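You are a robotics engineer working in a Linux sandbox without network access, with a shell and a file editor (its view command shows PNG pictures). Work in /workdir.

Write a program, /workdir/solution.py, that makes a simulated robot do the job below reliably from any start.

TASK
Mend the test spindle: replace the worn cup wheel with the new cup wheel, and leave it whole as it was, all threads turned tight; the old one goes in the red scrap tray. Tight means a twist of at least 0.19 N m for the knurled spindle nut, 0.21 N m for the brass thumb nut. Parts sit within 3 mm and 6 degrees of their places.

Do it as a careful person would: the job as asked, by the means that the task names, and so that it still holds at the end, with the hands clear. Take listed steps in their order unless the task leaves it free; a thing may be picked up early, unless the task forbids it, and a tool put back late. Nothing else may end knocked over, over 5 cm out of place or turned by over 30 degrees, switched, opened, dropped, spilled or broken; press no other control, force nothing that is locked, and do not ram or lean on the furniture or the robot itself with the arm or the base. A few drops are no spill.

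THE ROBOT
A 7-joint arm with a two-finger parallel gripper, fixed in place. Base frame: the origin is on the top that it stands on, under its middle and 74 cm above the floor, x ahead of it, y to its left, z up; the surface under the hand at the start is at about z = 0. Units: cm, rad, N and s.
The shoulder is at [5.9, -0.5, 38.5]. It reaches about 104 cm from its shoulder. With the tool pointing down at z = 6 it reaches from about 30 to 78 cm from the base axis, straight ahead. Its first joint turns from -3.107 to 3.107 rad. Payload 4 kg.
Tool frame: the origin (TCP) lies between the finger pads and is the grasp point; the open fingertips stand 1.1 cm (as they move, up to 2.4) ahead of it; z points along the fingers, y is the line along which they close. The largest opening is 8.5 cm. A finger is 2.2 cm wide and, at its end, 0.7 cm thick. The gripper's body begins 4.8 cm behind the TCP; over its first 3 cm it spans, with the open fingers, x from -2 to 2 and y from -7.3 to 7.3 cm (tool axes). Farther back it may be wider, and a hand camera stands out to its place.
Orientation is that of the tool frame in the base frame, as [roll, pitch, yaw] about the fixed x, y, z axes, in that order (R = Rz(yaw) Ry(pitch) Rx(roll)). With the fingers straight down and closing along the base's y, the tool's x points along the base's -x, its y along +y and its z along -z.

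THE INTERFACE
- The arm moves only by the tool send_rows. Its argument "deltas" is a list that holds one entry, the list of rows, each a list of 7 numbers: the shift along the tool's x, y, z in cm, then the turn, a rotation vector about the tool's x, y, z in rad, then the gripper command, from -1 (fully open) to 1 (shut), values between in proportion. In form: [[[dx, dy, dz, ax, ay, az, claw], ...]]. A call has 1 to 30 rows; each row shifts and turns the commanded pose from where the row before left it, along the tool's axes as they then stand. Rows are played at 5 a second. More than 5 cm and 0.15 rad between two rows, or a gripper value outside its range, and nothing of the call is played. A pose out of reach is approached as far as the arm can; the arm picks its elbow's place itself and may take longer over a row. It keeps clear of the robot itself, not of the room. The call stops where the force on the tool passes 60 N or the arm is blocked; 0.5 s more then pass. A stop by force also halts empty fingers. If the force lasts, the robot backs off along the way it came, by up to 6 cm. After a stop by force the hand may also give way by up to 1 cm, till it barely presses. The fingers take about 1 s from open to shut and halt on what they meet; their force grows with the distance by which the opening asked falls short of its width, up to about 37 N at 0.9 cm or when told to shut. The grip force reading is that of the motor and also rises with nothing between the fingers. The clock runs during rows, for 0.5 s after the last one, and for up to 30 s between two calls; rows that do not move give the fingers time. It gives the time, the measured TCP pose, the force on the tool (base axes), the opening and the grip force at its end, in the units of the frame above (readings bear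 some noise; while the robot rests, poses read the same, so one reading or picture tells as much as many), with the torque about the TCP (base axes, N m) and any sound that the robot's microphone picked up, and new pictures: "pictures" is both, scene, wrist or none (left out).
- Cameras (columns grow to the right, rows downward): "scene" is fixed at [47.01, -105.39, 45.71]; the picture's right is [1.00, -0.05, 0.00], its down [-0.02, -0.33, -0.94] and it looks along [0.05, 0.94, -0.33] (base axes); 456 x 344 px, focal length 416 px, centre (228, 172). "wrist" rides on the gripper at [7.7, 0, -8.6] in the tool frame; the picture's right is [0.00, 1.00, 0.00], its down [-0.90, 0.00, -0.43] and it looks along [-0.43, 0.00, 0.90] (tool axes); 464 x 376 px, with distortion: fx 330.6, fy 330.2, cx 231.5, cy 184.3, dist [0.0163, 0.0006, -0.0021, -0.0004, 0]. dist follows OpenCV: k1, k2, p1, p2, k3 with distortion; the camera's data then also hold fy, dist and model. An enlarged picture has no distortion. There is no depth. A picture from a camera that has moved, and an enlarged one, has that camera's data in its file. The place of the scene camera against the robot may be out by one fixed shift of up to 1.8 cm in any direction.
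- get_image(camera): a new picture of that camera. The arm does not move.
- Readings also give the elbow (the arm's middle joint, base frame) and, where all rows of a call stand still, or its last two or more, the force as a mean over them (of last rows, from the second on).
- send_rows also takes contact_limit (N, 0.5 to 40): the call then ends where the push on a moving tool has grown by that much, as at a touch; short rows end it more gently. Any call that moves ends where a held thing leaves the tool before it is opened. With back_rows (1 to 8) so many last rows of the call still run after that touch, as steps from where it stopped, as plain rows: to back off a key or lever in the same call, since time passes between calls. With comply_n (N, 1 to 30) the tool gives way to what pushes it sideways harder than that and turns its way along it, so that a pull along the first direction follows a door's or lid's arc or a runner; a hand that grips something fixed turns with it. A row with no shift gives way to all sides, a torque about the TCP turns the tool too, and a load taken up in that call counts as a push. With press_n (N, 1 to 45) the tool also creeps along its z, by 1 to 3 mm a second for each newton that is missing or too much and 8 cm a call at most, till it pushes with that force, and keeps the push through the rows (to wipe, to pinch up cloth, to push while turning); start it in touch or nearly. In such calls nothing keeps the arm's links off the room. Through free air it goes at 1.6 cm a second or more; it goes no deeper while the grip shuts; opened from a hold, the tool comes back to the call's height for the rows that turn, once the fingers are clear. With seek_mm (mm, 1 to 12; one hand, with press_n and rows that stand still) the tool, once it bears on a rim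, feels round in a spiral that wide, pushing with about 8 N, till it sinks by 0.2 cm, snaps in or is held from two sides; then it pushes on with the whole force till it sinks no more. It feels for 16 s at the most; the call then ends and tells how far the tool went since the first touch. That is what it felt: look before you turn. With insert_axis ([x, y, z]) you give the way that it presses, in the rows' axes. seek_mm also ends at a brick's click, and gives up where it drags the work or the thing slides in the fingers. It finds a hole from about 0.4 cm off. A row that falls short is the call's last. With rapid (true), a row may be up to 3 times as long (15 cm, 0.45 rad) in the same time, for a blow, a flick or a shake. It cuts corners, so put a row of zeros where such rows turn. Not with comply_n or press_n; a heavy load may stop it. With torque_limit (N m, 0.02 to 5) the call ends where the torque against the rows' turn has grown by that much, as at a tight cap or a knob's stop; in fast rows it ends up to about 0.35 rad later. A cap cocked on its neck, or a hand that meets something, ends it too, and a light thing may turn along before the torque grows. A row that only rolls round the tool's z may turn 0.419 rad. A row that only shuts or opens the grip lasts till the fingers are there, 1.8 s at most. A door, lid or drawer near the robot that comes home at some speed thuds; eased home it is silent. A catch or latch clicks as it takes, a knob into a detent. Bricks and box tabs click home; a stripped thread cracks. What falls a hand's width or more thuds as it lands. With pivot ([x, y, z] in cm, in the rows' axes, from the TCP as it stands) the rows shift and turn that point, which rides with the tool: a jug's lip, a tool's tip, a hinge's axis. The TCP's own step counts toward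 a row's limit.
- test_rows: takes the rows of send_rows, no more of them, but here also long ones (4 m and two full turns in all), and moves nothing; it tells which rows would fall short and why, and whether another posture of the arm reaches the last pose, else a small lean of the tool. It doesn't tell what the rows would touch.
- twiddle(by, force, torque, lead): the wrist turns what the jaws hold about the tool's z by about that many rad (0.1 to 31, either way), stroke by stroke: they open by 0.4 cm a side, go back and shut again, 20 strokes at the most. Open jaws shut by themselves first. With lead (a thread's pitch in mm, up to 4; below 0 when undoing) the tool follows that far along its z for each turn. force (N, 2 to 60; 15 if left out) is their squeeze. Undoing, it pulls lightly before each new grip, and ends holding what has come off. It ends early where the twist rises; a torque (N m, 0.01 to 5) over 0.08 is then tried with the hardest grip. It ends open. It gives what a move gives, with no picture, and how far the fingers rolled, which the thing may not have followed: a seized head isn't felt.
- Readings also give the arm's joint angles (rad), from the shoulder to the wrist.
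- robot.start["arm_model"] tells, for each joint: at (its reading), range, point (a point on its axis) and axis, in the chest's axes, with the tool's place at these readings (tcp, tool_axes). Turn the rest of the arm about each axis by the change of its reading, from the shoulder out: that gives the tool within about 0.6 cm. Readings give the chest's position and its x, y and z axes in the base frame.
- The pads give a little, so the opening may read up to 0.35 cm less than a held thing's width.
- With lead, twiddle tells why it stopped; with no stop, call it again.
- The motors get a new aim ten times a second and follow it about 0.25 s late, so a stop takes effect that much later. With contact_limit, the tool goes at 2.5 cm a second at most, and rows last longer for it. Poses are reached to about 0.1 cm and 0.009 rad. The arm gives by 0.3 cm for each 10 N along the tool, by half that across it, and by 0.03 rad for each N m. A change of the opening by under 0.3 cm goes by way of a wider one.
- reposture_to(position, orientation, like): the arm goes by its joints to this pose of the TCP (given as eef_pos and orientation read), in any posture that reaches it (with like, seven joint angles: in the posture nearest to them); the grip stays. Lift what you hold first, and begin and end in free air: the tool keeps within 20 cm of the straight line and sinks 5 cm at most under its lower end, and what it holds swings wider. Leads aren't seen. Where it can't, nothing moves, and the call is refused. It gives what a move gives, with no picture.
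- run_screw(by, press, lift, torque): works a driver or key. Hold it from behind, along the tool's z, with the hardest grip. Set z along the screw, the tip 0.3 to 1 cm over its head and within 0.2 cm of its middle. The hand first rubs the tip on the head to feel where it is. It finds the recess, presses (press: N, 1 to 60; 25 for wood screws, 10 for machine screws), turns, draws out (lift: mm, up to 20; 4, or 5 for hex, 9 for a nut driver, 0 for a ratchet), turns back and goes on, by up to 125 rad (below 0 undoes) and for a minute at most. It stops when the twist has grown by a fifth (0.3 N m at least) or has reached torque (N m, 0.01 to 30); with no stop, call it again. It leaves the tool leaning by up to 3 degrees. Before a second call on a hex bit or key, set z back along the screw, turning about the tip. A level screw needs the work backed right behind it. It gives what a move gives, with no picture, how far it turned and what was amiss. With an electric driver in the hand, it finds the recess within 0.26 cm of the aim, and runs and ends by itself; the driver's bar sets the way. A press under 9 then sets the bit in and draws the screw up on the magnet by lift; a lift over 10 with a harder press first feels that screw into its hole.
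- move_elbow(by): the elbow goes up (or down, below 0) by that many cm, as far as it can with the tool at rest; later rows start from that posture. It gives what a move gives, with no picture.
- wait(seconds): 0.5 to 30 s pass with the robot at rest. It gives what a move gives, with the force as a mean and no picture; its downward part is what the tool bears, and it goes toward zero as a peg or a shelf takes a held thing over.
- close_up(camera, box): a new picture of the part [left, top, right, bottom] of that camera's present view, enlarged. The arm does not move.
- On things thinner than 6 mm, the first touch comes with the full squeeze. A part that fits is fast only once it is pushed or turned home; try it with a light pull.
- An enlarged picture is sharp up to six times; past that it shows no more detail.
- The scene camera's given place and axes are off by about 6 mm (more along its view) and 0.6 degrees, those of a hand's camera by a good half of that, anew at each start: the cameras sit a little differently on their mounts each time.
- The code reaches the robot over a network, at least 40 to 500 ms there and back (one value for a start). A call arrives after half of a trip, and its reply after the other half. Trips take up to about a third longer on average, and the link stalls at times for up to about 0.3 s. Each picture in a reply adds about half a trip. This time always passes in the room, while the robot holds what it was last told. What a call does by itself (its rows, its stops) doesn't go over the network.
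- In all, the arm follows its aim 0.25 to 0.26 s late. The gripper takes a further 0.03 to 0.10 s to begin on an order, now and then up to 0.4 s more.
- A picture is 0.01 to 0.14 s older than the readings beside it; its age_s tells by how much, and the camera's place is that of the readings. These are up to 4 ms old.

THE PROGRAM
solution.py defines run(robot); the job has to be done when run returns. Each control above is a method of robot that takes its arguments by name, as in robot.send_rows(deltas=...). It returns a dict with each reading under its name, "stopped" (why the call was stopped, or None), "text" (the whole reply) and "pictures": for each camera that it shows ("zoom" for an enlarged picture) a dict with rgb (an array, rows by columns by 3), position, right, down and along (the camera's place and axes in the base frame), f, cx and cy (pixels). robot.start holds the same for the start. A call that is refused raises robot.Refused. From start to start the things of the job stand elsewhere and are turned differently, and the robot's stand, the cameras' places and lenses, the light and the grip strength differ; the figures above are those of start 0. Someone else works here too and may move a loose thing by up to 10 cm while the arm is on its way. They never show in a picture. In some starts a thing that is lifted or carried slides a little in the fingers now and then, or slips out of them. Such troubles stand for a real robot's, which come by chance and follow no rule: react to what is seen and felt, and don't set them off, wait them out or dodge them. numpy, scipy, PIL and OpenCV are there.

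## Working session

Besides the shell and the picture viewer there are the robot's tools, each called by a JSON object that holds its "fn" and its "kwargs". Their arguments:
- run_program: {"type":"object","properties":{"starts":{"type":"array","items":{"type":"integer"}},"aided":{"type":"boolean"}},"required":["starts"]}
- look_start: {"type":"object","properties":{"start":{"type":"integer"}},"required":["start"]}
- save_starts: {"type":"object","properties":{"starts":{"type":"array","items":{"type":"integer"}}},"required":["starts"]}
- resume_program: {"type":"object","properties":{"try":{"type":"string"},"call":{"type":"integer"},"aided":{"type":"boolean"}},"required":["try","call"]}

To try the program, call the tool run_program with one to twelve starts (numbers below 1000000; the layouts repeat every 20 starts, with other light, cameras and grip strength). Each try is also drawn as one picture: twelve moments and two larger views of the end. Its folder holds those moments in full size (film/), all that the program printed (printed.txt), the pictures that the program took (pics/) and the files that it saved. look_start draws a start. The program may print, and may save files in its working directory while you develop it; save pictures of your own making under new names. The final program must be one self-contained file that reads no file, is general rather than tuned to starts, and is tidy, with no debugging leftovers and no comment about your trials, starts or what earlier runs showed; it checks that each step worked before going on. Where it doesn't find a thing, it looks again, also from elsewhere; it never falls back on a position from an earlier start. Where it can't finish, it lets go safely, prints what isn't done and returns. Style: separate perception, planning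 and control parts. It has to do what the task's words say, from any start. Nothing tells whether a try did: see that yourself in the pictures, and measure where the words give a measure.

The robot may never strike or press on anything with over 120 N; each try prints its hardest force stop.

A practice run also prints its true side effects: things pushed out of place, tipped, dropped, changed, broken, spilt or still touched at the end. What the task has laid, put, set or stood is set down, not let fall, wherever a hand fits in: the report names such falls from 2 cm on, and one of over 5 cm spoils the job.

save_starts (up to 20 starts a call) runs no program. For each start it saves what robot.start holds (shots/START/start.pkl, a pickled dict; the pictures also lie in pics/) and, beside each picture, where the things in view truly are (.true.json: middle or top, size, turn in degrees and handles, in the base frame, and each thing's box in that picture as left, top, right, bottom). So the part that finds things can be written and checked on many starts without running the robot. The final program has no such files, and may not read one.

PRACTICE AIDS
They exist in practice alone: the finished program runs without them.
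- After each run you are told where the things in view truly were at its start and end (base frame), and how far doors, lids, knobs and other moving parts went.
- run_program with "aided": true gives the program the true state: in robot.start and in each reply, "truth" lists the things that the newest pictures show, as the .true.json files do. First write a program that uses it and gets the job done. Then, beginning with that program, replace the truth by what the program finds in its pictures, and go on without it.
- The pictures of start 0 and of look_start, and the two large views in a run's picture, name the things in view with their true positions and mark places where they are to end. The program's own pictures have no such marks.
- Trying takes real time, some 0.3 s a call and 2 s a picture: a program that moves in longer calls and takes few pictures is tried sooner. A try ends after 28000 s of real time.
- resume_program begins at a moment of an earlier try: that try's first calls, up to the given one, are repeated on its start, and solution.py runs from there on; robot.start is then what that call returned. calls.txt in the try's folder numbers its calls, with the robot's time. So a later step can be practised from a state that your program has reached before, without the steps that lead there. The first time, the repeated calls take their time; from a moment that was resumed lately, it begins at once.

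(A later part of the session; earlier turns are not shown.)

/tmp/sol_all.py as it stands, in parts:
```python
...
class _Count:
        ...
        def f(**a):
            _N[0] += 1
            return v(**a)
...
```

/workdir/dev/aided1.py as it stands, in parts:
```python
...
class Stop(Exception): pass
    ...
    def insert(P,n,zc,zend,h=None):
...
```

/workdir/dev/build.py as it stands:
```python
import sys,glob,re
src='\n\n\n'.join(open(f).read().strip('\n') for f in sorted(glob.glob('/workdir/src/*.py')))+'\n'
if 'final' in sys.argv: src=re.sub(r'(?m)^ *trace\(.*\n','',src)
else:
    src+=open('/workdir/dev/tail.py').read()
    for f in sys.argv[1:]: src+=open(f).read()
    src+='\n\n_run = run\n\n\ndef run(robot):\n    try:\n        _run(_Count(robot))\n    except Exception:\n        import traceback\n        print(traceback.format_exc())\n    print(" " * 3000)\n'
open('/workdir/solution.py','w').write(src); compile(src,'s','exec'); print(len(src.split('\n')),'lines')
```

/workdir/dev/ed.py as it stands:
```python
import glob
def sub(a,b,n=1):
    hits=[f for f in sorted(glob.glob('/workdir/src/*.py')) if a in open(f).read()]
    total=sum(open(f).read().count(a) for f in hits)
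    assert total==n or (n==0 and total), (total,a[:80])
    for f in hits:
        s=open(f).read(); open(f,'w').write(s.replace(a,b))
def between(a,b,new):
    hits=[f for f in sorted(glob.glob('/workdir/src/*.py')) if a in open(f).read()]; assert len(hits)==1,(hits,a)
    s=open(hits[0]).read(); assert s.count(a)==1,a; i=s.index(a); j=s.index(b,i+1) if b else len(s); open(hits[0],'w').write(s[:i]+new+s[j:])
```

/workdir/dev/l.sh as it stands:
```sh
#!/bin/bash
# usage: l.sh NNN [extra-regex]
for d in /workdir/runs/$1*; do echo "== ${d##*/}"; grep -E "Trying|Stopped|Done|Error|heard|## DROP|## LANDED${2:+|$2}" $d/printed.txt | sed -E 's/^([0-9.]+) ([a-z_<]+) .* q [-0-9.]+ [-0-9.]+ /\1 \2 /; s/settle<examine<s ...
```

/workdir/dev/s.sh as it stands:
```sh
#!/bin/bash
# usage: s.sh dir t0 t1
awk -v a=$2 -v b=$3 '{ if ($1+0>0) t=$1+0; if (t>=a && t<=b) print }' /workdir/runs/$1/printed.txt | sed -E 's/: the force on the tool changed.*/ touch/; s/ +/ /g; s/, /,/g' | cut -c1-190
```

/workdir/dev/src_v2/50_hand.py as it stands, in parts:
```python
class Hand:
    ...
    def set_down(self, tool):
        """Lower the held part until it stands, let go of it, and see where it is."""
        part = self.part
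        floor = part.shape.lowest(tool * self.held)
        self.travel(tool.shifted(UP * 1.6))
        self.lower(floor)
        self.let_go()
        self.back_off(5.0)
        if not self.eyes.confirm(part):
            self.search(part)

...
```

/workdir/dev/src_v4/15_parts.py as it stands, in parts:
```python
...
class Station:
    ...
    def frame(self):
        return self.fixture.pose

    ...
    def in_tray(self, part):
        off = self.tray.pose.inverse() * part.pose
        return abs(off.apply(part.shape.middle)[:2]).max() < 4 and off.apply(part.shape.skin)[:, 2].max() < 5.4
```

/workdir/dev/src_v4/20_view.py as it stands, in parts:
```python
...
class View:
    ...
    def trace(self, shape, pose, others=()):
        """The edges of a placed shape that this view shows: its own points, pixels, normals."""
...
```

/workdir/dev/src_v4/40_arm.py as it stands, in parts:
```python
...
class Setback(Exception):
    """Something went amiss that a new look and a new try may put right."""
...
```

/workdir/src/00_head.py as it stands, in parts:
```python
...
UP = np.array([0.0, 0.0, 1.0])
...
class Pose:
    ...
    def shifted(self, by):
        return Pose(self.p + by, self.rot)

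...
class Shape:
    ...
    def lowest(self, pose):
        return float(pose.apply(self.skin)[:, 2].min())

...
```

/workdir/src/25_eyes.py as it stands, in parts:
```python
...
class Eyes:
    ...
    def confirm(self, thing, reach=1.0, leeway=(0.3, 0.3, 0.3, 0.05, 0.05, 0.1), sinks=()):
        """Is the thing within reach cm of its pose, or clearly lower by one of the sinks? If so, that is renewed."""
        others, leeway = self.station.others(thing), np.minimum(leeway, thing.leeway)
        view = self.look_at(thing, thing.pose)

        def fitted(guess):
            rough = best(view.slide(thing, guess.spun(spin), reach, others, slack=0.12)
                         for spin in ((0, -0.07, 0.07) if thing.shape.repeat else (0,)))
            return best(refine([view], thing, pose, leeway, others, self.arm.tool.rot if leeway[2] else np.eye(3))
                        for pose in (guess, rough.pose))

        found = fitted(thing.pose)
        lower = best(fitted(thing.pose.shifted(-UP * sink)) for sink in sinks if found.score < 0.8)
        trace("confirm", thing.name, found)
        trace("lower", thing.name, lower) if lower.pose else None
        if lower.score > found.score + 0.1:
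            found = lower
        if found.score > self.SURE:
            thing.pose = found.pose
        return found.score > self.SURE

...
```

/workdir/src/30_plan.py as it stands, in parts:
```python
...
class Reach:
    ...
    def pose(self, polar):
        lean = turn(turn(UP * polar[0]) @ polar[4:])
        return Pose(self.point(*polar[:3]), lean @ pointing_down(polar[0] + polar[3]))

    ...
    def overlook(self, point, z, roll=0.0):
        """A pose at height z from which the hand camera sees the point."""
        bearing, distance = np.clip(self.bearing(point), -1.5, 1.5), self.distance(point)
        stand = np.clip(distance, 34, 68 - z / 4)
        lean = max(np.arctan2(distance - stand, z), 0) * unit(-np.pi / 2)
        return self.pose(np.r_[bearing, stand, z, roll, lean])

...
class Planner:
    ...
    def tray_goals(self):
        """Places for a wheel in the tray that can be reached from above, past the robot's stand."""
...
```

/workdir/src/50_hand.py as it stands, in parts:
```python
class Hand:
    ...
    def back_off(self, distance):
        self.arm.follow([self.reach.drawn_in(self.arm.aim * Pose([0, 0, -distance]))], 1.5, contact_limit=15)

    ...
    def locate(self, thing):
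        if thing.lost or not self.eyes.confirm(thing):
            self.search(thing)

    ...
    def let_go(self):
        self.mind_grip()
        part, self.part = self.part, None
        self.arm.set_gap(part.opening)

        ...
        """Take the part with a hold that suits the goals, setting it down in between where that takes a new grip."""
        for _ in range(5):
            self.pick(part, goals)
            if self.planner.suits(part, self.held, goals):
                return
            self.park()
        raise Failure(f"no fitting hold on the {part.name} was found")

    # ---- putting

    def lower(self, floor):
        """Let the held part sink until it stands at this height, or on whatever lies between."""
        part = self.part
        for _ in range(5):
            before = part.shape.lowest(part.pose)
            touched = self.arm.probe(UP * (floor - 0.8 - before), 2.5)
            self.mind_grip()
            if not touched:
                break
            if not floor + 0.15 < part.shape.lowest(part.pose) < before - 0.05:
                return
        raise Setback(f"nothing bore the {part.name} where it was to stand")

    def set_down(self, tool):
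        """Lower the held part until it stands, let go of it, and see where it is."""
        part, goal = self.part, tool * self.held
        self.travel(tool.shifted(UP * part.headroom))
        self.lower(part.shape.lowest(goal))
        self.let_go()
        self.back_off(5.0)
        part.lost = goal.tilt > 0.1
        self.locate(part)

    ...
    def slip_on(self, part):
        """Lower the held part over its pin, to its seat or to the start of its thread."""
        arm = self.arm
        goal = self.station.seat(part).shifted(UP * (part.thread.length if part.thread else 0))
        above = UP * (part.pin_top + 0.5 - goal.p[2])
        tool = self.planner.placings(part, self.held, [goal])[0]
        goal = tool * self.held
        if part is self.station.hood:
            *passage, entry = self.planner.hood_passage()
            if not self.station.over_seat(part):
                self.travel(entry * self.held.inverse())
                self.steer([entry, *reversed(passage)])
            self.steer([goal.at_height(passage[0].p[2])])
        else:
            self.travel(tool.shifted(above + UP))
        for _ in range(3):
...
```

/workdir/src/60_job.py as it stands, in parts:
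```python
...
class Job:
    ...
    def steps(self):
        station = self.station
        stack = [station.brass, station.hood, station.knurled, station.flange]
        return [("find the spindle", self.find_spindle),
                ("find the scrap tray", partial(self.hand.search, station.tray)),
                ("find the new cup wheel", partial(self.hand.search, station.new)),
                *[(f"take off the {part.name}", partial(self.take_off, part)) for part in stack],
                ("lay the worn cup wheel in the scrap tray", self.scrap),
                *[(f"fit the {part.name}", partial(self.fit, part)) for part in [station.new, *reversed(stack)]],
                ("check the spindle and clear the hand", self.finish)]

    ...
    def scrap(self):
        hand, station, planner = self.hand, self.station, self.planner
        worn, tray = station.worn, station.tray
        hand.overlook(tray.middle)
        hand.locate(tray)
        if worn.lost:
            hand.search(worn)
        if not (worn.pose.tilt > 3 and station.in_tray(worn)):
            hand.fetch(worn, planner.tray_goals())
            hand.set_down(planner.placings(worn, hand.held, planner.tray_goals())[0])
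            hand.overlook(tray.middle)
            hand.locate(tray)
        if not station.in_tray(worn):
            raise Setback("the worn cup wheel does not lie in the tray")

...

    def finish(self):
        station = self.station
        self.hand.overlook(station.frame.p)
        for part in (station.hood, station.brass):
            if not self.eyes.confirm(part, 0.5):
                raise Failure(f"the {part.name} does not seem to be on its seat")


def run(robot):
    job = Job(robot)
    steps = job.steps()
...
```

View /workdir/dev/a.png

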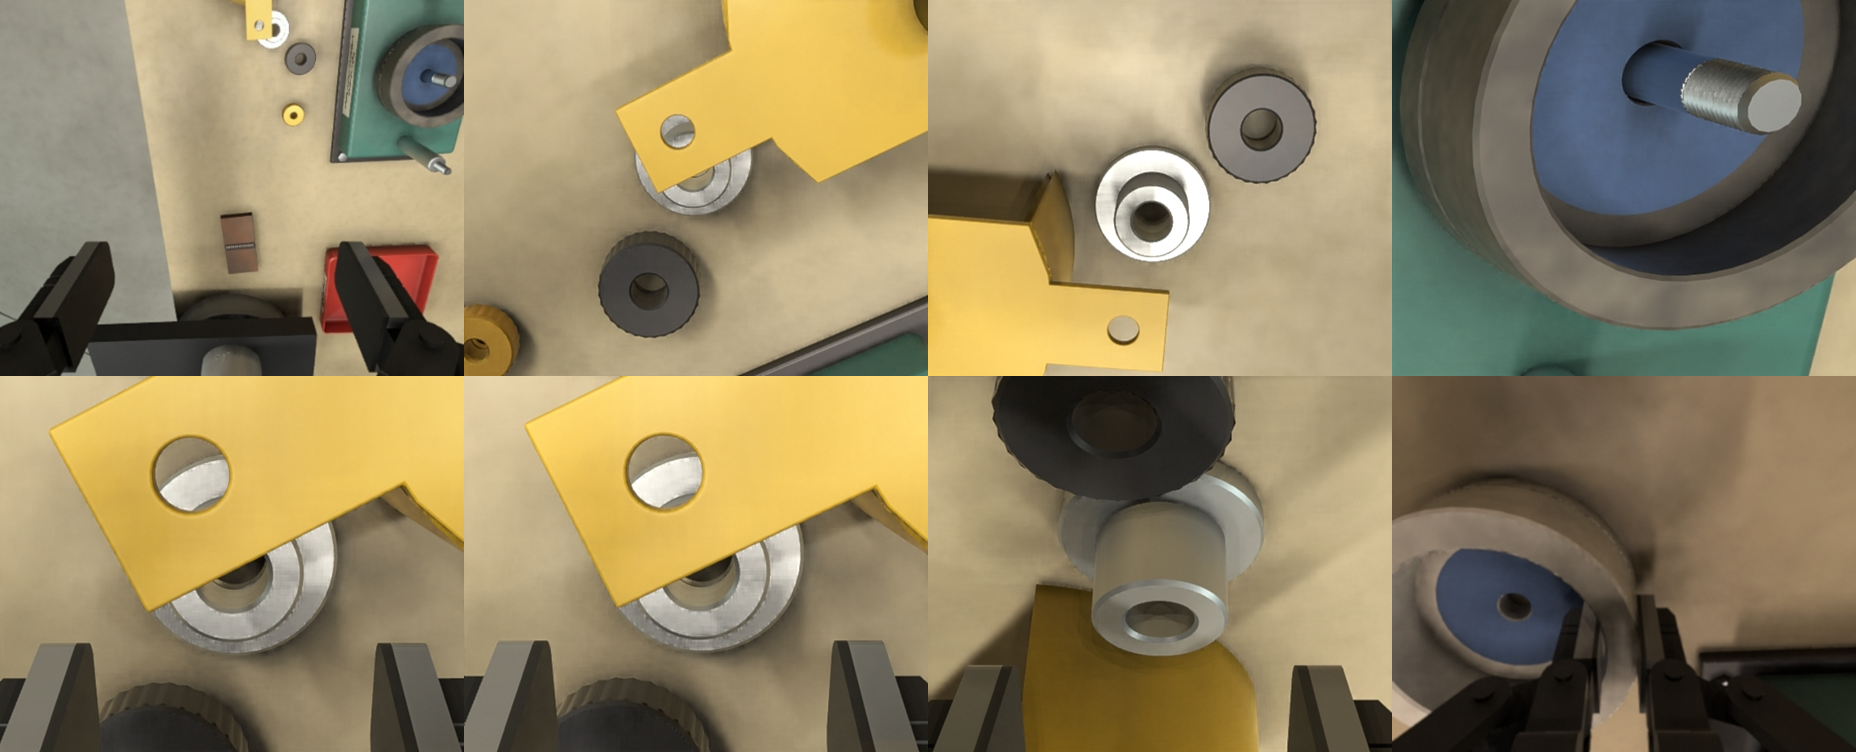

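```bash
cd /workdir && ls runs/032_start5/pics | grep png | awk -F_ '$1>375 && $1<540' | tr '\n' ' '; python - <<'EOF'
from PIL import Image
import numpy as np,glob
def L(f): return np.array(Image.open(f).convert('RGB').resize((464,376)))
f5=[f for f in sorted(glob.glob('/workdir/runs/032_start5/pics/*_wrist.png')) if 380<int(f.split('/')[-1][:3])<540]
print(f5)
Image.fromarray(np.hstack([L(f) for f in f5[:4]])).save('/workdir/dev/a.png')
EOF
echo; for d in runs/01[34]_* runs/029_* runs/032_*; do n=$(grep "left the tool" $d/printed.txt | grep -v "set_gap" | wc -l); [ $n -gt 0 ] && echo "$d: $(grep -A2 "left the tool" $d/printed.txt | grep -v "^[0-9.]* set_gap" | grep -oE "^[0-9.]+ move|the [a-z ]+ slipped" | tr '\n' ' ' | cut -c1-200)"; done
```

```text
376_zoom.png 382_zoom.png 386_zoom.png 389_zoom.png 395_wrist.png 397_zoom.png 399_zoom.png 402_zoom.png 404_zoom.png 406_zoom.png 408_zoom.png 412_zoom.png 421_wrist.png 423_zoom.png 425_zoom.png 427_zoom.png 431_zoom.png 435_zoom.png 443_zoom.png 446_zoom.png 450_zoom.png 457_wrist.png 461_zoom.png 464_zoom.png 466_zoom.png 470_zoom.png 474_zoom.png 477_zoom.png 479_zoom.png 484_zoom.png ['/workdir/runs/032_start5/pics/395_wrist.png', '/workdir/runs/032_start5/pics/421_wrist.png', '/workdir/runs/032_start5/pics/457_wrist.png']

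runs/014_start25: 517.8 move the new cup wheel slipped 821.2 move the wheel hood slipped 
runs/014_start27: 211.2 move the wheel hood slipped 
runs/014_start29: 437.1 move the new cup wheel slipped 
runs/014_start30: 564.1 move the new cup wheel slipped 
runs/014_start32: 369.8 move the knurled spindle nut slipped 
runs/029_start35: 617.1 move the new cup wheel slipped 1034.0 move the brass thumb nut slipped 
runs/029_start36: 864.2 move the wheel hood slipped 
runs/029_start37: the wheel flange slipped 929.9 move 
runs/029_start40: 521.1 move the new cup wheel slipped 832.0 move 
runs/032_start17: 710.6 move the new cup wheel slipped 
runs/032_start5: 728.8 move the knurled spindle nut slipped 826.0 move the knurled spindle nut slipped 972.8 move the knurled spindle nut slipped 
```

View /workdir/dev/a.png

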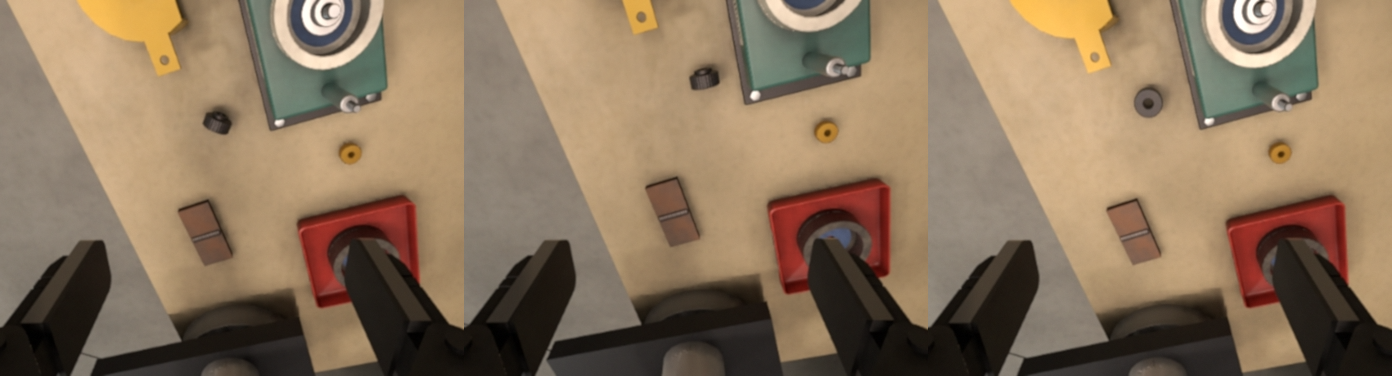

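```bash
cd /workdir && cat > /tmp/e.py <<'EOF'
import sys; sys.path.insert(0,'/workdir/dev')
from ed import *
sub('''        self.lower(part.shape.lowest(goal))
        self.let_go()
        self.back_off(5.0)
''','''        self.lower(floor)
        self.let_go()
        self.back_off(5.0)
        part.pose = part.pose.shifted(UP * (floor - part.shape.lowest(part.pose)))
''')
sub('''        part, goal = self.part, tool * self.held
''','''        part, goal = self.part, tool * self.held
        floor = part.shape.lowest(goal)
''')
EOF
python /tmp/e.py
grep -E "set_gap<screw_on" runs/029_start46/printed.txt | cut -c1-40; for t in $(grep -E "set_gap<screw_on" runs/029_start46/printed.txt | cut -d' ' -f1); do grep " $t s" runs/029_start46/calls.txt; done
for d in runs/029*; do grep -B1 -E "set_gap<screw_on" $d/printed.txt | grep tighten | sed -E 's/.* M ([-0-9.]+) .*/\1/' | tr '\n' ' '; done
cat > solution.py <<'EOF'
import numpy as np
def run(robot):
    z=[0,0,0,0,0,0,1]
    r=robot.send_rows(deltas=[[z,z]]); out=[r["moment"][2]]
    for k in range(16):
        r=robot.send_rows(deltas=[[[0,0,0,0,0,-0.012,1],z,z]]); out.append(r["moment"][2])
    print(out)
EOF
```

```text
819.2 set_gap<screw_on<fit [48.07, -23.0
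1060.2 set_gap<screw_on<fit [39.8, -23.1
345 819.2 s send_rows
467 1060.2 s send_rows
0.33 0.33 0.31 0.37 0.29 0.48 0.33 0.49 0.34 0.4 0.31 0.31 0.31 0.36 0.35 0.33 0.32 0.33 0.31 0.36 0.31 0.31 0.28 0.42 
```

{"fn": "resume_program", "kwargs": {"try": "029_start46", "call": 345}}

```text
start 46: the program ran to its end; ended at 841 s after 17 calls; force stops 0; side effects: ts nut is still touched; picture: runs/033_start46/film.png
truly, at the start (base frame, cm): new cup wheel middle [79.2, -21.7, 2.0], turned 45.0 degrees; wheel flange middle [48.0, -23.1, 8.5], turned 180.0 degrees; wheel hood middle [48.0, -24.6, 10.5], turned 180.0 degrees; brass thumb nut middle [39.8, -23.1, 13.9], turned 180.0 degrees; worn cup wheel middle [48.0, -23.1, 8.0], turned 180.0 degrees; scrap top [12.0, -24.6, 0.4], turned 180.0 degrees; spindle leaflet middle [34.3, -58.3, 13.3], turned -176.0 degrees; red scrap tray middle [12.0, -24.6, 1.5], turned 180.0 degrees
truly, at the end (base frame, cm): new cup wheel middle [48.0, -23.2, 8.0], turned 136.0 degrees; wheel flange middle [48.1, -23.1, 8.5], turned 77.0 degrees; wheel hood middle [62.1, -2.6, 5.2], turned 0.0 degrees; knurled spindle nut middle [48.0, -23.1, 10.9], turned -123.0 degrees; brass thumb nut middle [43.0, -9.9, 0.9], turned -153.0 degrees; worn cup wheel middle [12.1, -25.2, 2.4], turned 44.0 degrees; welded test plate middle [22.0, -2.1, 0.7], turned -176.0 degrees; spindle leaflet middle [34.3, -58.3, 13.3], turned -176.0 degrees; red scrap tray middle [12.0, -24.6, 1.5], turned 180.0 degrees
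[0.0, -0.25, -0.31, -0.31, -0.25, -0.28, -0.25, -0.25, -0.23, -0.21, -0.23, -0.22, -0.18, -0.19, -0.2, -0.19, -0.18]
```

{"fn": "resume_program", "kwargs": {"try": "029_start46", "call": 467}}

```text
start 46: the program ran to its end; ended at 1082 s after 17 calls; force stops 0; side effects: ts thumb is still touched; picture: runs/034_start46/film.png
truly, at the start (base frame, cm): new cup wheel middle [79.2, -21.7, 2.0], turned 45.0 degrees; wheel flange middle [48.0, -23.1, 8.5], turned 180.0 degrees; wheel hood middle [48.0, -24.6, 10.5], turned 180.0 degrees; brass thumb nut middle [39.8, -23.1, 13.9], turned 180.0 degrees; worn cup wheel middle [48.0, -23.1, 8.0], turned 180.0 degrees; scrap top [12.0, -24.6, 0.4], turned 180.0 degrees; spindle leaflet middle [34.3, -58.3, 13.3], turned -176.0 degrees; red scrap tray middle [12.0, -24.6, 1.5], turned 180.0 degrees
truly, at the end (base frame, cm): new cup wheel middle [48.0, -23.2, 8.0], turned 136.0 degrees; wheel flange middle [48.1, -23.1, 8.5], turned 77.0 degrees; wheel hood middle [47.9, -24.6, 10.5], turned 180.0 degrees; brass thumb nut middle [39.8, -23.1, 13.9], turned 49.0 degrees; worn cup wheel middle [12.1, -25.2, 2.4], turned 44.0 degrees; welded test plate middle [22.0, -2.1, 0.7], turned -176.0 degrees; red scrap tray middle [12.0, -24.6, 1.5], turned 180.0 degrees; spindle leaflet middle [34.3, -58.3, 13.3], turned -176.0 degrees
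[0.17, -0.08, -0.1, -0.03, -0.12, -0.15, -0.13, -0.03, -0.28, -0.29, -0.28, -0.06, -0.18, -0.29, -0.1, -0.26, -0.24]
```

```bash
cd /workdir && python dev/build.py
```

```text
1808 lines
```

{"fn": "run_program", "kwargs": {"starts": [47,48,49,50,51,52,53,54,55,56,57,58]}}

```text
start 47: the program ran to its end; ended at 1088 s after 485 calls; force stops 0; side effects: none; picture: runs/035_start47/film.png
truly, at the start (base frame, cm): new cup wheel middle [72.0, 24.8, 2.0], turned -37.0 degrees; wheel flange middle [48.0, 26.9, 8.5], turned 180.0 degrees; wheel hood middle [48.0, 25.4, 10.5], turned 180.0 degrees; knurled spindle nut middle [48.0, 26.9, 10.9], turned 180.0 degrees; brass thumb nut middle [39.8, 26.9, 13.9], turned 180.0 degrees; worn cup wheel middle [48.0, 26.9, 8.0], turned 180.0 degrees; scrap top [12.0, 25.4, 0.4], turned 180.0 degrees; welded test plate middle [22.0, 47.9, 0.7], turned -176.0 degrees; red scrap tray middle [12.0, 25.4, 1.5], turned 180.0 degrees
truly, at the end (base frame, cm): new cup wheel middle [48.0, 26.8, 8.0], turned 6.0 degrees; wheel flange middle [48.0, 26.9, 8.5], turned 163.0 degrees; wheel hood middle [48.0, 25.4, 10.5], turned 180.0 degrees; knurled spindle nut middle [48.0, 26.9, 10.9], turned 128.0 degrees; brass thumb nut middle [39.8, 26.9, 13.9], turned -72.0 degrees; worn cup wheel middle [14.5, 27.8, 2.4], turned -46.0 degrees; scrap top [12.0, 25.4, 0.4], turned 180.0 degrees; spindle leaflet middle [39.8, -0.7, 13.3], turned -168.0 degrees

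start 48: the program ran to its end; ended at 1142 s after 462 calls; force stops 0; side effects: none; picture: runs/035_start48/film.png
truly, at the start (base frame, cm): new cup wheel middle [20.6, 28.9, 2.0], turned 58.0 degrees; wheel flange middle [39.0, -6.3, 8.5], turned -45.0 degrees; wheel hood middle [40.0, -5.2, 10.5], turned -45.0 degrees; knurled spindle nut middle [39.0, -6.3, 10.9], turned -45.0 degrees; brass thumb nut middle [44.8, -12.1, 13.9], turned -45.0 degrees; worn cup wheel middle [39.0, -6.3, 8.0], turned -45.0 degrees; scrap top [65.5, -30.7, 0.4], turned -45.0 degrees
truly, at the end (base frame, cm): new cup wheel middle [38.9, -6.3, 8.0], turned 30.0 degrees; wheel flange middle [38.9, -6.4, 8.5], turned -51.0 degrees; wheel hood middle [40.0, -5.3, 10.5], turned -45.0 degrees; knurled spindle nut middle [39.0, -6.3, 10.9], turned 88.0 degrees; brass thumb nut middle [44.8, -12.1, 13.9], turned -160.0 degrees; worn cup wheel middle [65.4, -30.7, 2.4], turned 0.0 degrees

start 49: the program ran to its end; ended at 1216 s after 488 calls; force stops 0; side effects: none; picture: runs/035_start49/film.png
truly, at the start (base frame, cm): new cup wheel middle [71.3, -18.1, 2.0], turned -100.0 degrees; wheel flange middle [48.0, -23.1, 8.5], turned 180.0 degrees; wheel hood middle [48.0, -24.6, 10.5], turned 180.0 degrees; knurled spindle nut middle [48.0, -23.1, 10.9], turned 180.0 degrees; brass thumb nut middle [39.8, -23.1, 13.9], turned 180.0 degrees; worn cup wheel middle [48.0, -23.1, 8.0], turned 180.0 degrees; scrap top [12.0, -24.6, 0.4], turned 180.0 degrees
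truly, at the end (base frame, cm): new cup wheel middle [48.0, -23.1, 8.0], turned -100.0 degrees; wheel flange middle [48.0, -23.0, 8.5], turned 62.0 degrees; wheel hood middle [48.0, -24.6, 10.5], turned 180.0 degrees; knurled spindle nut middle [48.0, -23.1, 10.9], turned -107.0 degrees; brass thumb nut middle [39.8, -23.1, 13.9], turned 36.0 degrees; worn cup wheel middle [12.0, -26.0, 2.4], turned 122.0 degrees; scrap top [12.0, -24.6, 0.4], turned 180.0 degrees; spindle leaflet middle [47.5, -55.9, 13.3], turned -173.0 degrees

start 50: the program ran to its end; ended at 1140 s after 500 calls; force stops 0; side effects: none; picture: runs/035_start50/film.png
truly, at the start (base frame, cm): new cup wheel middle [78.1, -25.3, 2.0], turned 6.0 degrees; wheel hood middle [53.0, -24.6, 10.5], turned 180.0 degrees; brass thumb nut middle [44.8, -23.1, 13.9], turned 180.0 degrees; worn cup wheel middle [53.0, -23.1, 8.0], turned 180.0 degrees; scrap top [17.0, -24.6, 0.4], turned 180.0 degrees; spindle leaflet middle [40.4, -59.2, 13.3], turned 173.0 degrees; red scrap tray middle [17.0, -24.6, 1.5], turned 180.0 degrees
truly, at the end (base frame, cm): new cup wheel middle [53.1, -23.1, 8.0], turned 67.0 degrees; wheel hood middle [53.0, -24.7, 10.5], turned -180.0 degrees; brass thumb nut middle [44.8, -23.1, 13.9], turned 95.0 degrees; worn cup wheel middle [17.0, -24.9, 2.4], turned 45.0 degrees

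start 51: the program ran to its end; ended at 1322 s after 566 calls; force stops 0; side effects: none; picture: runs/035_start51/film.png
truly, at the start (base frame, cm): new cup wheel middle [81.4, 18.4, 2.0], turned 81.0 degrees; wheel flange middle [53.0, 21.9, 8.5], turned 180.0 degrees; wheel hood middle [53.0, 20.4, 10.5], turned 180.0 degrees; knurled spindle nut middle [53.0, 21.9, 10.9], turned 180.0 degrees; brass thumb nut middle [44.8, 21.9, 13.9], turned 180.0 degrees; worn cup wheel middle [53.0, 21.9, 8.0], turned 180.0 degrees; scrap top [17.0, 20.4, 0.4], turned 180.0 degrees; welded test plate middle [27.0, 42.9, 0.7], turned -176.0 degrees
truly, at the end (base frame, cm): new cup wheel middle [53.0, 21.8, 8.0], turned -157.0 degrees; wheel flange middle [53.0, 21.9, 8.5], turned 119.0 degrees; wheel hood middle [53.0, 20.5, 10.5], turned 180.0 degrees; knurled spindle nut middle [53.0, 21.9, 10.9], turned -121.0 degrees; brass thumb nut middle [44.8, 21.9, 13.9], turned 12.0 degrees; worn cup wheel middle [19.5, 20.3, 2.4], turned -30.0 degrees; scrap top [17.0, 20.4, 0.4], turned 180.0 degrees; spindle leaflet middle [48.9, -10.7, 13.3], turned -179.0 degrees

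start 52: the program ran to its end; ended at 1107 s after 509 calls; force stops 0; side effects: none; picture: runs/035_start52/film.png
truly, at the start (base frame, cm): new cup wheel middle [19.8, 24.9, 2.0], turned 101.0 degrees; wheel flange middle [42.0, 23.1, 8.5], turned 0.0 degrees; wheel hood middle [42.0, 24.6, 10.5], turned 0.0 degrees; brass thumb nut middle [50.2, 23.1, 13.9], turned 0.0 degrees; worn cup wheel middle [42.0, 23.1, 8.0], turned 0.0 degrees; scrap top [78.0, 24.6, 0.4], turned 0.0 degrees
truly, at the end (base frame, cm): new cup wheel middle [42.0, 23.1, 8.0], turned -39.0 degrees; wheel hood middle [41.9, 24.7, 10.5], turned 0.0 degrees; brass thumb nut middle [50.2, 23.1, 13.9], turned -145.0 degrees; worn cup wheel middle [78.1, 24.4, 2.4], turned -60.0 degrees; spindle leaflet middle [36.3, 56.8, 13.3], turned 3.0 degrees

start 53: the program ran to its end; ended at 1115 s after 480 calls; force stops 0; side effects: none; picture: runs/035_start53/film.png
truly, at the start (base frame, cm): new cup wheel middle [86.4, -18.1, 2.0], turned -45.0 degrees; wheel flange middle [48.0, -23.1, 8.5], turned 180.0 degrees; wheel hood middle [48.0, -24.6, 10.5], turned 180.0 degrees; knurled spindle nut middle [48.0, -23.1, 10.9], turned 180.0 degrees; brass thumb nut middle [39.8, -23.1, 13.9], turned 180.0 degrees; worn cup wheel middle [48.0, -23.1, 8.0], turned 180.0 degrees; scrap top [12.0, -24.6, 0.4], turned 180.0 degrees
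truly, at the end (base frame, cm): new cup wheel middle [48.0, -23.2, 8.0], turned 42.0 degrees; wheel flange middle [48.0, -23.1, 8.5], turned 157.0 degrees; wheel hood middle [48.0, -24.7, 10.5], turned 180.0 degrees; knurled spindle nut middle [48.0, -23.1, 10.9], turned -137.0 degrees; brass thumb nut middle [39.8, -23.1, 13.9], turned 46.0 degrees; worn cup wheel middle [12.0, -24.9, 2.4], turned 45.0 degrees; scrap top [12.0, -24.6, 0.4], turned 180.0 degrees; spindle leaflet middle [39.3, -49.2, 13.3], turned -180.0 degrees

start 54: the program ran to its end; ended at 1166 s after 461 calls; force stops 0; side effects: none; picture: runs/035_start54/film.png
truly, at the start (base frame, cm): new cup wheel middle [36.4, -5.5, 2.0], turned -43.0 degrees; wheel flange middle [48.7, 10.7, 8.5], turned 45.0 degrees; wheel hood middle [47.6, 11.8, 10.5], turned 45.0 degrees; knurled spindle nut middle [48.7, 10.7, 10.9], turned 45.0 degrees; brass thumb nut middle [54.5, 16.5, 13.9], turned 45.0 degrees; worn cup wheel middle [48.7, 10.7, 8.0], turned 45.0 degrees; scrap top [73.1, 37.2, 0.4], turned 45.0 degrees; spindle leaflet middle [32.7, 27.3, 13.3], turned 37.0 degrees
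truly, at the end (base frame, cm): new cup wheel middle [48.8, 10.6, 8.0], turned -15.0 degrees; wheel flange middle [48.8, 10.7, 8.5], turned 62.0 degrees; wheel hood middle [47.7, 11.7, 10.5], turned 45.0 degrees; knurled spindle nut middle [48.7, 10.7, 10.9], turned -71.0 degrees; brass thumb nut middle [54.5, 16.5, 13.9], turned -118.0 degrees; worn cup wheel middle [72.2, 36.1, 2.4], turned 104.0 degrees; spindle leaflet middle [32.7, 27.3, 13.3], turned 37.0 degrees

start 55: the program ran to its end; ended at 1337 s after 611 calls; force stops 0; side effects: none; picture: runs/035_start55/film.png
truly, at the start (base frame, cm): new cup wheel middle [74.4, 20.3, 2.0], turned -51.0 degrees; wheel flange middle [48.0, 26.9, 8.5], turned 180.0 degrees; wheel hood middle [48.0, 25.4, 10.5], turned -180.0 degrees; knurled spindle nut middle [48.0, 26.9, 10.9], turned 180.0 degrees; brass thumb nut middle [39.8, 26.9, 13.9], turned 180.0 degrees; worn cup wheel middle [48.0, 26.9, 8.0], turned 180.0 degrees; scrap top [12.0, 25.4, 0.4], turned 180.0 degrees; welded test plate middle [22.0, 47.9, 0.7], turned -176.0 degrees
truly, at the end (base frame, cm): new cup wheel middle [48.1, 26.9, 8.0], turned 24.0 degrees; wheel hood middle [48.0, 25.4, 10.5], turned 180.0 degrees; knurled spindle nut middle [48.0, 26.9, 10.9], turned -93.0 degrees; brass thumb nut middle [39.8, 26.9, 13.9], turned -153.0 degrees; worn cup wheel middle [14.3, 27.7, 2.4], turned -44.0 degrees; scrap top [11.9, 25.4, 0.4], turned -179.0 degrees; spindle leaflet middle [39.0, -1.3, 13.3], turned 175.0 degrees

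start 56: the program ran to its end; ended at 1017 s after 456 calls; force stops 0; side effects: none; picture: runs/035_start56/film.png
truly, at the start (base frame, cm): new cup wheel middle [71.8, -34.5, 2.0], turned -171.0 degrees; wheel flange middle [48.0, -23.1, 8.5], turned 180.0 degrees; wheel hood middle [48.0, -24.6, 10.5], turned -180.0 degrees; knurled spindle nut middle [48.0, -23.1, 10.9], turned 180.0 degrees; brass thumb nut middle [39.8, -23.1, 13.9], turned 180.0 degrees; worn cup wheel middle [48.0, -23.1, 8.0], turned 180.0 degrees; scrap top [12.0, -24.6, 0.4], turned 180.0 degrees; welded test plate middle [22.0, -2.1, 0.7], turned -176.0 degrees
truly, at the end (base frame, cm): new cup wheel middle [48.1, -23.1, 8.0], turned -81.0 degrees; wheel flange middle [48.0, -23.1, 8.5], turned -162.0 degrees; wheel hood middle [47.9, -24.6, 10.5], turned -180.0 degrees; knurled spindle nut middle [48.0, -23.1, 10.9], turned 63.0 degrees; brass thumb nut middle [39.8, -23.1, 13.9], turned 35.0 degrees; worn cup wheel middle [12.0, -24.9, 2.4], turned 45.0 degrees; scrap top [12.0, -24.6, 0.4], turned -180.0 degrees; spindle leaflet middle [41.9, -48.2, 13.3], turned 170.0 degrees

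start 57: the program ran to its end; ended at 1268 s after 490 calls; force stops 0; side effects: none; picture: runs/035_start57/film.png
truly, at the start (base frame, cm): new cup wheel middle [13.6, 28.1, 2.0], turned 34.0 degrees; wheel flange middle [39.0, -6.3, 8.5], turned -45.0 degrees; wheel hood middle [40.0, -5.2, 10.5], turned -45.0 degrees; knurled spindle nut middle [39.0, -6.3, 10.9], turned -45.0 degrees; brass thumb nut middle [44.8, -12.1, 13.9], turned -45.0 degrees; worn cup wheel middle [39.0, -6.3, 8.0], turned -45.0 degrees; scrap top [65.5, -30.7, 0.4], turned -45.0 degrees; spindle leaflet middle [63.5, 9.9, 13.3], turned -60.0 degrees
truly, at the end (base frame, cm): new cup wheel middle [38.9, -6.4, 8.0], turned 4.0 degrees; wheel flange middle [38.9, -6.3, 8.5], turned -109.0 degrees; wheel hood middle [40.1, -5.2, 10.5], turned -45.0 degrees; knurled spindle nut middle [39.0, -6.3, 10.9], turned 87.0 degrees; brass thumb nut middle [44.8, -12.1, 13.9], turned -146.0 degrees; worn cup wheel middle [65.6, -30.8, 2.4], turned 2.0 degrees; spindle leaflet middle [63.5, 9.9, 13.3], turned -60.0 degrees

start 58: the program ran to its end; ended at 1027 s after 474 calls; force stops 0; side effects: none; picture: runs/035_start58/film.png
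truly, at the start (base frame, cm): new cup wheel middle [31.3, 20.4, 2.0], turned 80.0 degrees; wheel hood middle [47.1, -12.3, 10.5], turned -45.0 degrees; knurled spindle nut middle [46.0, -13.4, 10.9], turned -45.0 degrees; brass thumb nut middle [51.8, -19.2, 13.9], turned -45.0 degrees; worn cup wheel middle [46.0, -13.4, 8.0], turned -45.0 degrees; scrap top [72.5, -37.8, 0.4], turned -45.0 degrees; spindle leaflet middle [68.5, 6.3, 13.3], turned -52.0 degrees
truly, at the end (base frame, cm): new cup wheel middle [46.0, -13.5, 8.0], turned 80.0 degrees; wheel hood middle [47.0, -12.3, 10.5], turned -45.0 degrees; knurled spindle nut middle [46.0, -13.4, 10.9], turned -134.0 degrees; brass thumb nut middle [51.8, -19.2, 13.9], turned 147.0 degrees; worn cup wheel middle [71.7, -36.9, 2.4], turned -89.0 degrees; scrap top [72.5, -37.8, 0.4], turned -45.0 degrees; spindle leaflet middle [68.5, 6.3, 13.3], turned -52.0 degrees
```

```bash
cd /workdir && bash dev/l.sh 035
```

```text
== 035_start47
Done
== 035_start48
Done
== 035_start49
547.6 move<carry<travel heard: thud stopped in row 13: the held thing left the tool; the commanded pose is now the measured one
Trying again: the worn cup wheel slipped out of the fingers.
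Done
== 035_start50
Trying again: the knurled spindle nut slipped out of the fingers.
Done
== 035_start51
Trying again: the wheel hood slipped out of the fingers.
Trying again: the new cup wheel slipped out of the fingers.
Trying again: the new cup wheel slipped out of the fingers.
Trying again: the brass thumb nut slipped out of the fingers.
Done
== 035_start52
Done
== 035_start53
Done
== 035_start54
Done
== 035_start55
212.1 move<carry<travel heard: thud stopped in row 7: the held thing left the tool; the commanded pose is now the measured one
Trying again: the brass thumb nut slipped out of the fingers.
Trying again: the brass thumb nut slipped out of the fingers.
Trying again: the new cup wheel slid down in the fingers.
Trying again: the knurled spindle nut slipped out of the fingers.
Trying again: the knurled spindle nut slipped out of the fingers.
Done
== 035_start56
Done
== 035_start57
Done
== 035_start58
Done
```

```bash
cd /workdir && bash dev/s.sh 035_start49 540 680 | grep -E "worn|close_on|lower|let_go|left the" | cut -c1-140; grep -E "set_gap<screw_on" -B1 runs/035*/printed.txt | grep tighten | sed -E 's/.* M ([-0-9.]+) .*/\1/' | tr '\n' ' '
```

```text
547.6 move<carry<travel [31.95,-27.75,13.23] [3.14,0.004,-1.106] F [-0.2,-0.2,-0.4] M -0.01 gap 0.03 q -0.099 -0.415 heard: thud stopped in 
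Trying again: the worn cup wheel slipped out of the fingers.
 #221 settle settle<examine<search<scrap worn cup wheel 0.93 [ 29.42 -29.62 -0. ] tilt 0.7 head 0.1
 #225 confirm confirm<reach_for<pick<fetch<scrap worn cup wheel 0.93 [ 29.41 -29.62 0.07] tilt 0.2 head 0.1
594.0 set_gap<close_on<pick<fetch [32.94,-32.6,4.16] [-3.14,0.002,-2.265] F [-0.63,0.24,0.14] M 0.04 gap 1.29 q 0.077 -1.197
 #229 confirm confirm<see_grip<take_hold<pick<fetch<scrap worn cup wheel 0.8 [ 29.67 -29.73 0.13] tilt 0.3 head 0.1
613.2 probe<lower<set_down [15.27,-28.86,4.7] [-3.132,0.002,-2.265] F [1.2,0.2,-4.6] M 0.0 gap 1.29 q -0.014 -0.897 stopped in row 14 touch
614.6 probe<lower<set_down [15.29,-28.87,4.63] [-3.133,0.002,-2.265] F [0.2,0.9,-3.2] M -0.05 gap 1.29 q -0.014 -0.899 stopped in row 2 touc
616.0 probe<lower<set_down [15.24,-28.83,4.62] [-3.133,0.002,-2.265] F [1.4,0.6,-2.5] M -0.04 gap 1.29 q -0.012 -0.897 stopped in row 2 touc
617.5 set_gap<let_go<set_down<scrap [15.24,-28.85,4.62] [-3.133,0.002,-2.265] F [0.15,-0.02,-0.75] M -0.01 gap 2.88 q -0.012 -0.897
 #237 confirm confirm<locate<set_down<scrap worn cup wheel 0.92 [ 11.99 -25.96 0.45] tilt 0.6 head 0.1
653.4 set_gap<close_on<pick<fetch [69.03,-21.77,4.25] [3.14,-0.005,-0.545] F [-0.06,-0.05,0.29] M 0.08 gap 1.31 q -0.267 -0.358
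 #252 lower confirm<see_grip<travel<slip_on<fit new cup wheel 0.78 [ 68.03 -19.43 4.4 ] tilt 0.1 head 0.2
0.34 0.34 0.32 0.4 0.33 0.33 0.35 0.42 0.32 0.36 0.33 0.42 0.28 0.39 0.35 0.35 0.31 0.31 0.3 0.27 0.3 0.4 0.39 0.46 
```

View /workdir/runs/035_start55/film.png

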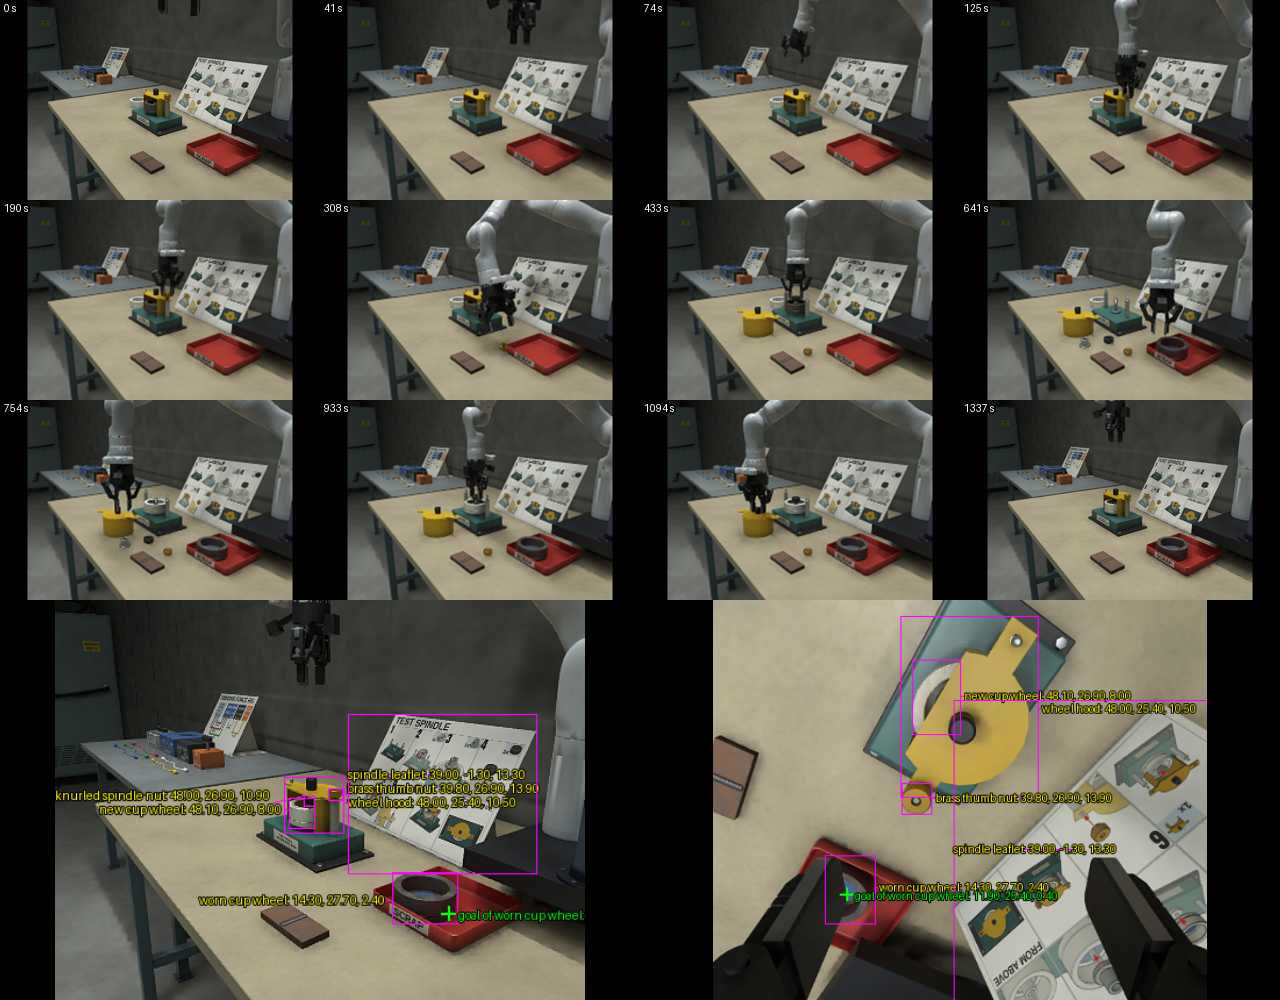

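```bash
cd /workdir && cat > /tmp/e.py <<'EOF'
import sys; sys.path.insert(0,'/workdir/dev')
from ed import *
sub('''        tool = self.planner.placings(part, self.held, [goal])[0]
        goal = tool * self.held
''','''        tool = self.placing([goal])
        goal = tool * self.held
''')
sub('''hand.set_down(planner.placings(worn, hand.held, planner.tray_goals())[0])''','''hand.set_down(hand.placing(planner.tray_goals()))''')
sub('''    # ---- putting

''','''    # ---- putting

    def placing(self, goals):
        """The easiest tool pose that puts the held part at one of the goals."""
        placings = self.planner.placings(self.part, self.held, goals)
        if not placings:
            raise Setback(f"the {self.part.name} cannot be put in its place with this hold")
        return placings[0]

''')
between('''    def finish(self):''','''        for part in (station.hood, station.brass):
            if not self.eyes.confirm''','''    def finish(self):
        """See that all still is as it was left, and end with the hand high over the spindle."""
        hand, station = self.hand, self.station
        hand.overlook(station.tray.middle)
        for thing in (station.tray, station.worn):
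            hand.locate(thing)
        if not station.in_tray(station.worn):
            self.scrap()
        hand.overlook(station.frame.p)
''')
sub('"check the spindle and clear the hand"','"check the work and clear the hand"')
sub('''        trace("lower", thing.name, lower) if lower.pose else None
        if lower.score > found.score + 0.1:
            found = lower
''','')
sub('''        trace("confirm", thing.name, found)
''','''        if lower.score > found.score + 0.1:
            found = lower
        trace("confirm", thing.name, found)
''')
EOF
python /tmp/e.py && python dev/build.py dev/x_drop.py
```

```text
1872 lines
```

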